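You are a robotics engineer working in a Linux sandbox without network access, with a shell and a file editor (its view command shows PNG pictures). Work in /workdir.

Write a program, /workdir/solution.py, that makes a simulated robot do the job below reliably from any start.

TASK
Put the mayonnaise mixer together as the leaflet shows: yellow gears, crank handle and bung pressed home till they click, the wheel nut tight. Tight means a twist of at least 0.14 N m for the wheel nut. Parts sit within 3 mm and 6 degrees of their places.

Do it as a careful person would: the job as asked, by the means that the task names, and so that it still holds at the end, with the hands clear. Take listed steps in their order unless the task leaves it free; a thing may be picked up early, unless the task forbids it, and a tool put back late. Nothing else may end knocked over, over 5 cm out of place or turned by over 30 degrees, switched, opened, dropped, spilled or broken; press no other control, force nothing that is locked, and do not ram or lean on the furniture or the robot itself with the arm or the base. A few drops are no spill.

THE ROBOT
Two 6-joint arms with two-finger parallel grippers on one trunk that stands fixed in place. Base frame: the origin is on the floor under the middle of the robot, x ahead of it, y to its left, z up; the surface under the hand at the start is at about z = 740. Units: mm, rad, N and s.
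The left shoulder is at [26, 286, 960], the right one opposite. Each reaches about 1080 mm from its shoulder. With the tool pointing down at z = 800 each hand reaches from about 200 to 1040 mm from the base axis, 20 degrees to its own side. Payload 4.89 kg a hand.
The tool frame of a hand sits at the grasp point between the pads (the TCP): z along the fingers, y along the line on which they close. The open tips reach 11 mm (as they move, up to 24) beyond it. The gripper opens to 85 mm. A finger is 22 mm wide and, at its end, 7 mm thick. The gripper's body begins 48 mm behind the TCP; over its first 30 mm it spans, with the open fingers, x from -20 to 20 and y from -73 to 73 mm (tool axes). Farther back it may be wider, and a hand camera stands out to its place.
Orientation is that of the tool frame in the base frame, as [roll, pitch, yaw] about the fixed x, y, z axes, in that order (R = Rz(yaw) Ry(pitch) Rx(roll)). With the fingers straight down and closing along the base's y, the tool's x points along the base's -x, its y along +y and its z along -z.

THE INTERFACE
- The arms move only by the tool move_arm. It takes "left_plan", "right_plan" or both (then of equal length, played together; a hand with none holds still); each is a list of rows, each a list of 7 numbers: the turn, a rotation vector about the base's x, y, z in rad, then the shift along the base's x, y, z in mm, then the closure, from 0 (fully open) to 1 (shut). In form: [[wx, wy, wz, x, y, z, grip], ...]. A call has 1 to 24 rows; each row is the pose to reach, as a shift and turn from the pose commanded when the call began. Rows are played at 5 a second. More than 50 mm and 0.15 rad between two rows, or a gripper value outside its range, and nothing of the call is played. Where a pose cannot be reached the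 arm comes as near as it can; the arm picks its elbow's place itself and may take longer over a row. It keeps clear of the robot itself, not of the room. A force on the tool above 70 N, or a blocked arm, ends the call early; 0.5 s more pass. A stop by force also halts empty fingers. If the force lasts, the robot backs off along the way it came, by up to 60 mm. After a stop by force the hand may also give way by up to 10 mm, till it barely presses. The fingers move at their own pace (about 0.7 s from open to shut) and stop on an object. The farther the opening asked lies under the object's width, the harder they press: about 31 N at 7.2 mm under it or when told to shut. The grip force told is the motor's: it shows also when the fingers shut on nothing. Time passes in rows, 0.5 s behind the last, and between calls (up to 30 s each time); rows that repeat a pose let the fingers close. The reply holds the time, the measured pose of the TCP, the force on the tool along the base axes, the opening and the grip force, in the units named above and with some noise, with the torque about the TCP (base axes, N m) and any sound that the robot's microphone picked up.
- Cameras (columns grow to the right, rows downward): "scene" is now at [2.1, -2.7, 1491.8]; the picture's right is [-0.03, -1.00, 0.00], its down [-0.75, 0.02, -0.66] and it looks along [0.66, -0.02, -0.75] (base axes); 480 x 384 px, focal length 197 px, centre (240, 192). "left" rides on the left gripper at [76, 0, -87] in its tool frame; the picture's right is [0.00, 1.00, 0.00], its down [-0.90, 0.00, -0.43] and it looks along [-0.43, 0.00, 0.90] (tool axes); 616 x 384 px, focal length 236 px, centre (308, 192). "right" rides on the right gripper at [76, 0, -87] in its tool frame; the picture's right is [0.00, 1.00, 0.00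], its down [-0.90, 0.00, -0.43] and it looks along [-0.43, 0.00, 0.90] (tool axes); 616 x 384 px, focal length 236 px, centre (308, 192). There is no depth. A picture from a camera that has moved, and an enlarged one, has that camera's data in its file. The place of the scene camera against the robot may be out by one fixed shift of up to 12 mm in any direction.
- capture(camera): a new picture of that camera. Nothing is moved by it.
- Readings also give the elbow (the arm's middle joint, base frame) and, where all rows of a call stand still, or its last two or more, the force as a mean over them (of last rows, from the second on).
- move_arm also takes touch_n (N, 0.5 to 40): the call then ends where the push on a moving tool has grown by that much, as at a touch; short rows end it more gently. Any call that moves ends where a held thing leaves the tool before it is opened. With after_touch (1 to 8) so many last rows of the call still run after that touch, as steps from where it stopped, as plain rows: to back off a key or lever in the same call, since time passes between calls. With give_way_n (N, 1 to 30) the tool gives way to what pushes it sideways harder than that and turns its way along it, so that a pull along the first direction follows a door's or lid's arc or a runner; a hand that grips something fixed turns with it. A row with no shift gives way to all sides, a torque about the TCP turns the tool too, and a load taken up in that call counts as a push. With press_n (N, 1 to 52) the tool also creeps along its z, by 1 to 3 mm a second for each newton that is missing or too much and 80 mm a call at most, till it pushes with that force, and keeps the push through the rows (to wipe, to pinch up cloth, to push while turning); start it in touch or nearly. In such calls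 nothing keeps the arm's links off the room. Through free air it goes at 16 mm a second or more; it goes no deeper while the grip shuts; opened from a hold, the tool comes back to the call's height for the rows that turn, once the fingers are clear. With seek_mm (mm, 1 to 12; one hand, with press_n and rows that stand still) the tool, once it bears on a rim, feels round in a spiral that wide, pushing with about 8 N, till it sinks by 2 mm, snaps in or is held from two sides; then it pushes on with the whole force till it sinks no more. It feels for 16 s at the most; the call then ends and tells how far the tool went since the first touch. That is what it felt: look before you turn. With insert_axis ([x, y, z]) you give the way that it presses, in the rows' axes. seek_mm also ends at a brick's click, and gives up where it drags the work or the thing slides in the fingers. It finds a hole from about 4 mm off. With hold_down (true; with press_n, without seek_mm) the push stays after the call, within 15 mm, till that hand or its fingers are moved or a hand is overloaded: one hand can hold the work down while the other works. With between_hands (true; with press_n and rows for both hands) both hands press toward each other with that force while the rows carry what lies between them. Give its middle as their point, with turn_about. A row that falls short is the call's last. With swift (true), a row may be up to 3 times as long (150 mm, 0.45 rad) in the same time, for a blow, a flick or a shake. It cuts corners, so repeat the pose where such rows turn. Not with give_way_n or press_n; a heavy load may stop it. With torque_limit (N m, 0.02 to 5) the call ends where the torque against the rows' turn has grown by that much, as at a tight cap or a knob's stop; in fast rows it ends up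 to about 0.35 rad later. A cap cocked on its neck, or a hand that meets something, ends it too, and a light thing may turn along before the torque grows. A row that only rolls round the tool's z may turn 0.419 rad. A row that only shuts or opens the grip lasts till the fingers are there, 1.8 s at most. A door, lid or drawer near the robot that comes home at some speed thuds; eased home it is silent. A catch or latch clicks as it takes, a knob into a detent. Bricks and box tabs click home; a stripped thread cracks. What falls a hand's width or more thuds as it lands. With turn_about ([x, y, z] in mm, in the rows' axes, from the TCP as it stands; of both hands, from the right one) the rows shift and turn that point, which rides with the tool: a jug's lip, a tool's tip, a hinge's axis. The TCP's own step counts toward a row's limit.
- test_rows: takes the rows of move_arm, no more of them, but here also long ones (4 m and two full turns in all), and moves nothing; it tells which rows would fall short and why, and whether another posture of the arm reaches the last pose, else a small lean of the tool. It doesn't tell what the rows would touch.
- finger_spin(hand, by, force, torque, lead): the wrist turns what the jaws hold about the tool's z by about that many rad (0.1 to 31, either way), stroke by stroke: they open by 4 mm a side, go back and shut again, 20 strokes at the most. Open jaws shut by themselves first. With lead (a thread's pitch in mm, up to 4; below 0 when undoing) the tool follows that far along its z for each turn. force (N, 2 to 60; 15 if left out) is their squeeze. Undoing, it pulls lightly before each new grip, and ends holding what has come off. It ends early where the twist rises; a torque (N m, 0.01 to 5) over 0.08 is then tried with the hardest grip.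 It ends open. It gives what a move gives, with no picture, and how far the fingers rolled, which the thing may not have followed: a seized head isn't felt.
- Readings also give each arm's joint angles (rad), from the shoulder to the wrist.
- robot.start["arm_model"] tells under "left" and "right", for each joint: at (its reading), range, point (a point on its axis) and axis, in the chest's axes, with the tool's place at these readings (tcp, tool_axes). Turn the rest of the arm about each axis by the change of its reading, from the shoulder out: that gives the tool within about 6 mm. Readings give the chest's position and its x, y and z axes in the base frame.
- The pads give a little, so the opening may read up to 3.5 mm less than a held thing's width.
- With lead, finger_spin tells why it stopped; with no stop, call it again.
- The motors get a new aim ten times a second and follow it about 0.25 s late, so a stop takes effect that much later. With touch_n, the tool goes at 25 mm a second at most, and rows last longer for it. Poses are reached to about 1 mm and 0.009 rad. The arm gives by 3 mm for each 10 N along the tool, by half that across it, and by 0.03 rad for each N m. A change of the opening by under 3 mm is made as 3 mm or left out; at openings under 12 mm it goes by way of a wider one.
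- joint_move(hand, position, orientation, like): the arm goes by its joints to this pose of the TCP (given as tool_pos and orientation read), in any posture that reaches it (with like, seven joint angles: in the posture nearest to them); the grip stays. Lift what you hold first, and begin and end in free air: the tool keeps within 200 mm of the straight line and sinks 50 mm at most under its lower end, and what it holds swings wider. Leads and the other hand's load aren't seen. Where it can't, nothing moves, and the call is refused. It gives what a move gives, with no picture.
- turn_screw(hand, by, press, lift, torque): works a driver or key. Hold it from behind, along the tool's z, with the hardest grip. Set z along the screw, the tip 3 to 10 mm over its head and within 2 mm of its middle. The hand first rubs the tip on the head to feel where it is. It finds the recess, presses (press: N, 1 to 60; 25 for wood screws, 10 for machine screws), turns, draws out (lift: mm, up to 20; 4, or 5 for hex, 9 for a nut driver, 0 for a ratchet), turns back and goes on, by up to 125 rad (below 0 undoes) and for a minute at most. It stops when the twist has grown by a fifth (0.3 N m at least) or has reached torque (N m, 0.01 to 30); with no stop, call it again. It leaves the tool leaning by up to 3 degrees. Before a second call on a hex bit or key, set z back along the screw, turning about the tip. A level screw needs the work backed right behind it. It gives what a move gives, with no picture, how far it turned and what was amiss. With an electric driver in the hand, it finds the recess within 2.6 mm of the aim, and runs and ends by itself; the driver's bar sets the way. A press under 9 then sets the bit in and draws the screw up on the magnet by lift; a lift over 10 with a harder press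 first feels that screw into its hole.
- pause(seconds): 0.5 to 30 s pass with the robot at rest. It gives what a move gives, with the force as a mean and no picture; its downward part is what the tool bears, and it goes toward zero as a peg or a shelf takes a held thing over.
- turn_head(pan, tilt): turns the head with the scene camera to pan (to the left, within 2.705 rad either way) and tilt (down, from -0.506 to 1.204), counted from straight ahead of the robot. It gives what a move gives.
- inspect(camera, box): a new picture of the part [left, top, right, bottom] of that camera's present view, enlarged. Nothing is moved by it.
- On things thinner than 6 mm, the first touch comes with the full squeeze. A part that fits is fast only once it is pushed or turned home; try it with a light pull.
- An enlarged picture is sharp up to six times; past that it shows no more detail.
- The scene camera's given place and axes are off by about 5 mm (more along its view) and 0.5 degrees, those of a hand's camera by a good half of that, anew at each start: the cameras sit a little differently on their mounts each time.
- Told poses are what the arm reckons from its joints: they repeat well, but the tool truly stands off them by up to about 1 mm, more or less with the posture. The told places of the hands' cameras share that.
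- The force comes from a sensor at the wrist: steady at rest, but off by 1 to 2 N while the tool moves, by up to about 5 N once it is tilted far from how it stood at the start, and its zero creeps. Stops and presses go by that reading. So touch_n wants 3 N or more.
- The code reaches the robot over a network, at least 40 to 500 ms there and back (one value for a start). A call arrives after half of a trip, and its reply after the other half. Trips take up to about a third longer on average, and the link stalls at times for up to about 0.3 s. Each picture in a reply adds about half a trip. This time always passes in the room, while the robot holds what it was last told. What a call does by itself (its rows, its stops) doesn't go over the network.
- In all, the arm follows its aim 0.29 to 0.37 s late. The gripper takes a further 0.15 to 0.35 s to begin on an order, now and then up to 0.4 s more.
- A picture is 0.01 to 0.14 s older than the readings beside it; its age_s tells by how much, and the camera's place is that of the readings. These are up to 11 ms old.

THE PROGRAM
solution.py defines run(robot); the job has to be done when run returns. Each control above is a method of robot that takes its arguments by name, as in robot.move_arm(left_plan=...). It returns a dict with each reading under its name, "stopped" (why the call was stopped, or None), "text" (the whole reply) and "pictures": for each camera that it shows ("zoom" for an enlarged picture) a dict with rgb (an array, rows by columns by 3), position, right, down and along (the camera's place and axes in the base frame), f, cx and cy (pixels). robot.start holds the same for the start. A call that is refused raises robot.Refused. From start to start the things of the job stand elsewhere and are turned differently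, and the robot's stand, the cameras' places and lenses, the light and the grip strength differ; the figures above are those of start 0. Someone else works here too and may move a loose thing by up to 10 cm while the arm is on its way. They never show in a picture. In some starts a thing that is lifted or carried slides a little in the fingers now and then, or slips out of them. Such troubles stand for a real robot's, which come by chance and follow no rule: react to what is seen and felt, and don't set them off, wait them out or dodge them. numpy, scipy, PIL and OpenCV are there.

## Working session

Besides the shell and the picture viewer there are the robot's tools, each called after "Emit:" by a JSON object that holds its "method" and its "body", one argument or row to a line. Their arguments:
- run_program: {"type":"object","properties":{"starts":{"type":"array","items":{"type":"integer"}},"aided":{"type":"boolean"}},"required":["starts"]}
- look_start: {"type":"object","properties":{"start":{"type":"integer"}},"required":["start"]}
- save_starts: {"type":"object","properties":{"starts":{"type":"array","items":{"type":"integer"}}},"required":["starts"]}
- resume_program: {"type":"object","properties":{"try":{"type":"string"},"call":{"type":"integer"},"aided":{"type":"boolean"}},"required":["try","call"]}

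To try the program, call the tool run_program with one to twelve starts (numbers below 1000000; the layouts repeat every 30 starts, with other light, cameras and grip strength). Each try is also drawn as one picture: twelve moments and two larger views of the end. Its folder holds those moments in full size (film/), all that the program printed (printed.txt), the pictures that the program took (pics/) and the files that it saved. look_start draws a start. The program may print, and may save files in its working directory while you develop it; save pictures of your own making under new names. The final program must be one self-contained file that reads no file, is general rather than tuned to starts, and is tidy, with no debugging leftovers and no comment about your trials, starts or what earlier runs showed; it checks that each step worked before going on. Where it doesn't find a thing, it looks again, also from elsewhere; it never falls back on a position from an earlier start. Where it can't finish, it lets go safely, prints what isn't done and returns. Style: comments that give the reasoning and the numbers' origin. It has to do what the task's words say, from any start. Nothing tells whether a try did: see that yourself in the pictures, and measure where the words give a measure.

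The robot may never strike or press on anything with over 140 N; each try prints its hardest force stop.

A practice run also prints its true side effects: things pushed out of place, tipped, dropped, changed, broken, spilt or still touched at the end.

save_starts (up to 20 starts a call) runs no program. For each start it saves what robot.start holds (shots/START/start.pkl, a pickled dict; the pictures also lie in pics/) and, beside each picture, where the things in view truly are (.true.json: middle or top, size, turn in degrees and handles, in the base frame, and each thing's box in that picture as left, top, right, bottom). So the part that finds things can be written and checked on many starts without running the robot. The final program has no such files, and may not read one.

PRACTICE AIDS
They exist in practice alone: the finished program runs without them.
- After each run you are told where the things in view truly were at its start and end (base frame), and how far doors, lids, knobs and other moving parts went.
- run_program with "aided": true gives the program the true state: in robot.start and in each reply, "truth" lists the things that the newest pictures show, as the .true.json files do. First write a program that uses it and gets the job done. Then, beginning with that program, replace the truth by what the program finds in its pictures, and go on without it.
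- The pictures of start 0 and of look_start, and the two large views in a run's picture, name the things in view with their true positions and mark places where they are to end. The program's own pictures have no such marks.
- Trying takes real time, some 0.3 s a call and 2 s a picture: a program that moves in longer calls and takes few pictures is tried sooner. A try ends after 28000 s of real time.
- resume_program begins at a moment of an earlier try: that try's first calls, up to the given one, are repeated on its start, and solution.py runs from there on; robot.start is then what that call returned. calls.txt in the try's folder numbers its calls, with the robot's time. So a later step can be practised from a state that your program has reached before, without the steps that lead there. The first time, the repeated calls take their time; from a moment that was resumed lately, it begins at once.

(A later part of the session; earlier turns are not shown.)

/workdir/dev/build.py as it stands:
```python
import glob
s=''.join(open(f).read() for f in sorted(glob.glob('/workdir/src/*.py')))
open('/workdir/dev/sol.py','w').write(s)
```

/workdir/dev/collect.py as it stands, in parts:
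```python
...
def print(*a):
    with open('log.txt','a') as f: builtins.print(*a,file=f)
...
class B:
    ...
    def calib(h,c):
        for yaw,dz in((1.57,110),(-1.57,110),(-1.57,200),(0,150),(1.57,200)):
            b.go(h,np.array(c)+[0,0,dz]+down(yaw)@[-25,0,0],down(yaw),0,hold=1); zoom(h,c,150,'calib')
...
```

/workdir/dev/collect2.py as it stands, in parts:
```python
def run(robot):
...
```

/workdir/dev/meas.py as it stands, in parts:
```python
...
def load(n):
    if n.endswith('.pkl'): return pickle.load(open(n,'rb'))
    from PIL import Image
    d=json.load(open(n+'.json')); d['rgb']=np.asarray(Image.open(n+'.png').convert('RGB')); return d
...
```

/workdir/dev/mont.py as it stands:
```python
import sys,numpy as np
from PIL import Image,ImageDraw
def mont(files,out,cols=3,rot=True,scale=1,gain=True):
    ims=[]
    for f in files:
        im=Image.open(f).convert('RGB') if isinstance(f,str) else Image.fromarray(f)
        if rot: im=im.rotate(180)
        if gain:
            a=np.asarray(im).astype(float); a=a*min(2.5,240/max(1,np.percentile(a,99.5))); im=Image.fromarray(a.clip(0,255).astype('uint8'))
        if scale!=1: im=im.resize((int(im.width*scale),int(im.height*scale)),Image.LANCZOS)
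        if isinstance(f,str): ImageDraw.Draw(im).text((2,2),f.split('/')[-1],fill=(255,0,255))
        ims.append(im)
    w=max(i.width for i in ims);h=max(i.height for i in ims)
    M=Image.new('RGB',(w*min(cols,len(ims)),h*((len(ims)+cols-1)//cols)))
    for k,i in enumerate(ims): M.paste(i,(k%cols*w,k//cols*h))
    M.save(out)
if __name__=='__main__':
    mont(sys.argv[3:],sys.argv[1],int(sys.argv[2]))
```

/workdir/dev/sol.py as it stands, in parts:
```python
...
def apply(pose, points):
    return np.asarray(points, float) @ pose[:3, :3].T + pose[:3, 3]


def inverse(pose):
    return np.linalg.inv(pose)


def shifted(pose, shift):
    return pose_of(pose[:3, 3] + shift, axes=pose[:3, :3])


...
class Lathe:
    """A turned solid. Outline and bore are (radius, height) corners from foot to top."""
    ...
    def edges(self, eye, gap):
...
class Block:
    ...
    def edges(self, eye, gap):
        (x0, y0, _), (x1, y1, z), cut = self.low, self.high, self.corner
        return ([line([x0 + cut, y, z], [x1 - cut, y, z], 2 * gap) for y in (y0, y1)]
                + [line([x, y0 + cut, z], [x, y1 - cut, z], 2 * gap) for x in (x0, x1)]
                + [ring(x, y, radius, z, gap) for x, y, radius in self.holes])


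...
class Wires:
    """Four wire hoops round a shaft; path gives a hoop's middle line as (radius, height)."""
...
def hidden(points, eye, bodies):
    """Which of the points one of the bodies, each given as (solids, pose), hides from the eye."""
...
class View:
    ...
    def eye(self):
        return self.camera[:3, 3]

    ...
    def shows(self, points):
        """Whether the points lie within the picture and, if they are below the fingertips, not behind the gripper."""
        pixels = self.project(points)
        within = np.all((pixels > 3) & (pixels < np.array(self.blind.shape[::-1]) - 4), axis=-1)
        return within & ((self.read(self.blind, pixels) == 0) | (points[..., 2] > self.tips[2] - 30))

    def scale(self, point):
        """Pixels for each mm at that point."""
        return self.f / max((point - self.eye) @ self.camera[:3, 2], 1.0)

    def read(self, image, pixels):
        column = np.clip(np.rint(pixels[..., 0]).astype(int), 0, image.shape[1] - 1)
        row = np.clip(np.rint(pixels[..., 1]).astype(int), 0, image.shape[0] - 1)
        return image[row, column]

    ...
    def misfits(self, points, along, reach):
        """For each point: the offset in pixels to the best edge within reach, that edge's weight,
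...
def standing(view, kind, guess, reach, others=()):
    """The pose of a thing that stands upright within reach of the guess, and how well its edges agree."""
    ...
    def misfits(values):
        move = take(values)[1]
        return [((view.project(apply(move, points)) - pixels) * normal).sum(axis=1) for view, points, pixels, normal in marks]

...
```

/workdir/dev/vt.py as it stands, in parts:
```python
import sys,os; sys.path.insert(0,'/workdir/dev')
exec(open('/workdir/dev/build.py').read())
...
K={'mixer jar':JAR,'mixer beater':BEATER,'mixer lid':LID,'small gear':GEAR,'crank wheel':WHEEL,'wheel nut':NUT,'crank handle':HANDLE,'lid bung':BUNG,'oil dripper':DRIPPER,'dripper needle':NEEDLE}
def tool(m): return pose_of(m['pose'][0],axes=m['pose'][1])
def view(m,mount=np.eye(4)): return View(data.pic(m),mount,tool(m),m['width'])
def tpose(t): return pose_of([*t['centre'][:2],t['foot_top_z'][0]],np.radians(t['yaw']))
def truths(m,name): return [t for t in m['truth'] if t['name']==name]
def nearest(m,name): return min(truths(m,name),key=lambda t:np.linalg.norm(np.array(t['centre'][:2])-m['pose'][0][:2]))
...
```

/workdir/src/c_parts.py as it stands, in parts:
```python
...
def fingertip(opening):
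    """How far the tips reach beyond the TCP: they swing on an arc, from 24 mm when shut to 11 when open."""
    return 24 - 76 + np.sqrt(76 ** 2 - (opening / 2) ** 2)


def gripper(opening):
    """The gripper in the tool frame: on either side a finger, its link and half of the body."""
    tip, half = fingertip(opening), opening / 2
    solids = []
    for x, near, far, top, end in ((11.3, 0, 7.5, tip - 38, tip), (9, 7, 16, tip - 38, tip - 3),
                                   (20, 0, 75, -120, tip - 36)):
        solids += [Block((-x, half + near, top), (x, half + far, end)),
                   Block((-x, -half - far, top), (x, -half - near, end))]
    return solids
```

View /workdir/tmp/m.png

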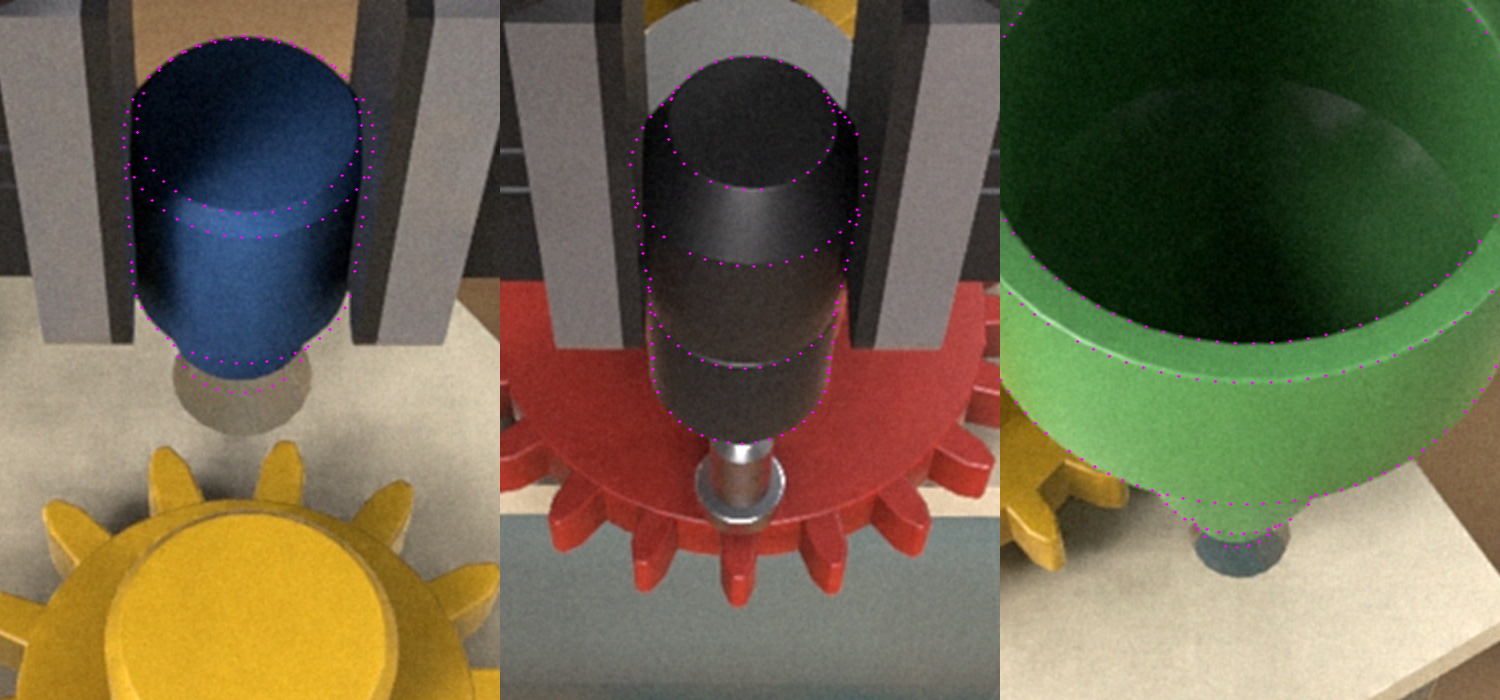

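```bash
cd /workdir && cat > dev/tune.py <<'E'
import sys;sys.path.insert(0,'/workdir/dev')
from vt import *
C=pickle.load(open('/workdir/tmp/calib.pkl','rb'))
def local(solids,eye): return np.vstack([e for s in solids for e in s.edges(eye,1.2)])
def tune_held(n,make,th,iters=4):
    k=K[n]; keys=list(th); x=np.array([th[q] for q in keys],float); x0=x.copy(); inst=[]
    for d in data.RUNS:
        for m in data.run(d):
            tag=m['tag'].split(' ')[0]
            if m['tag'] not in [t+' '+n for t in('gripped','lifted','over')] or not truths(m,n): continue
            tr=nearest(m,n); T=tool(m)
            if tag=='gripped':
                p,_=standing(view(m,C[d,m['hand']]),k,tpose(tr),2); ref=inverse(T)@p; z0=T[2,3]-tr['centre'][2]
            elif abs(T[2,3]-tr['centre'][2]-z0)<1.2 and tr['tilt']<1: inst.append([T@ref,m,C[d,m['hand']]])
    inst=inst[:24]; free=[0,1]
    for it in range(iters):
        S=make(**dict(zip(keys,x))); H=np.eye(len(x))*30; g=30*(x0-x); back=[]
        Ss=[[make(**dict(zip(keys,x+s*np.eye(len(x))[j]))) for s in(.002,-.002)] for j in range(len(x))]
        for p,m,mount in inst:
            v=view(m,mount); eye=apply(inverse(p),v.eye); L=local(S,eye); P=apply(p,L[:,:3]); T=L[:,3:]@p[:3,:3].T
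            keep=v.shows(P); keep[keep]=~hidden(P[keep],v.eye,[(S,p),v.gripper])
            sc=v.scale(P.mean(0)); r,w,gn=v.misfits(P[keep],T[keep],max(2,sc*(1.3 if it<2 else .7))); w=w/sc**2*25; J=[]
            for j in range(len(x)):
                for s,Sk in zip((.002,-.002),Ss[j]):
                    L2=local(Sk,eye)
                    if len(L2)==len(L): break
                J.append((((L2-L)[keep,:3]@p[:3,:3].T)*gn).sum(1)/s if len(L2)==len(L) else 0*r)
            A=np.array(J).T; B=gn[:,:2]; Hi=np.linalg.inv(B.T@(B*w[:,None])+10*np.eye(2)); Hab=A.T@(B*w[:,None]); gb=B.T@(w*r)
            H+=A.T@(A*w[:,None])-Hab@Hi@Hab.T; g+=A.T@(w*r)-Hab@Hi@gb; back.append((Hi,Hab,gb))
        dx=np.linalg.solve(H,g); x+=dx
        for I,b in zip(inst,back): I[0]=shifted(I[0],[*(b[0]@(b[2]-b[1].T@dx)),0])
    print(n,len(inst),' '.join('%s=%.2f(%.0f)'%(q,v,s*1000) for q,v,s in zip(keys,x,np.sqrt(np.diag(np.linalg.inv(H))))),flush=True)
E
python - <<'E'
s=open('/workdir/src/c_parts.py').read()
s=s.replace('''    tip, half = fingertip(opening), opening / 2
''','''    tip, half = fingertip(opening), opening / 2 - 0.7  # the pads sink into what they hold
''').replace("(11.3, 0, 7.5,","(11.3, 0, 8.2,").replace("(9, 7, 16,","(9, 7, 16.7,")
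open('/workdir/src/c_parts.py','w').write(s)
E
cat > tmp/c.py <<'E'
import sys;sys.path.insert(0,'dev')
from tune import *
tune_held('lid bung',lambda a,b,c,d:[Lathe([(3.5,0),(a,b),(a,c),(9,c+.01),(9,d),(8,28)])],dict(a=5.8,b=2.5,c=10,d=26.6))
tune_held('oil dripper',lambda a,b,c,d,e:[Lathe([(3,0),(a,b),(a,12),(c,12.01),(c,d),(22,e),(22,62)],bore=[(3,28),(19,44),(19,62)])],dict(a=4.8,b=1,c=9,d=20,e=44.4))
tune_held('mixer beater',lambda a,b,c,d,e,f,g,h:[Lathe([(2.5,0),(a,b),(a,c),(2.9,c+.8),(2.9,d),(1.9,103)]),Wires([(4,e),(16.8,f),(16.8,g),(4,h)],.95)],dict(a=3.9,b=1.5,c=85.6,d=100.8,e=24,f=29,g=53.6,h=64))
tune_held('dripper needle',lambda a,b,c,d,e:[Lathe([(1,0),(a,b),(a,c),(5.1,c+.01),(5.1,d),(a,d+.01),(a,e),(7,e+.01),(7,74.4),(6,76)])],dict(a=2.1,b=1.5,c=19.3,d=22.4,e=61.2))
E
python tmp/c.py; python - <<'E'
import sys;sys.path.insert(0,'/workdir/dev')
import pickle
from mont import mont
mont([pickle.load(open('/workdir/runs/003_start0/%s.pkl'%n,'rb'))['rgb'][:,150:470] for n in('oil_dripper_side','lid_bung_side','dripper_needle_side','beater_side_bot')],'/workdir/tmp/m.png',4)
E
```

```text
lid bung 24 a=5.91(44) b=2.21(97) c=10.31(40) d=26.52(20)
oil dripper 24 a=4.80(61) b=1.41(150) c=9.04(17) d=20.00(183) e=44.36(23)
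mixer beater 24 a=3.83(5) b=2.11(82) c=85.89(27) d=101.11(24) e=24.72(69) f=29.29(68) g=53.80(66) h=64.16(155)
dripper needle 19 a=2.09(7) b=1.81(84) c=19.95(55) d=23.01(38) e=61.41(30)
```

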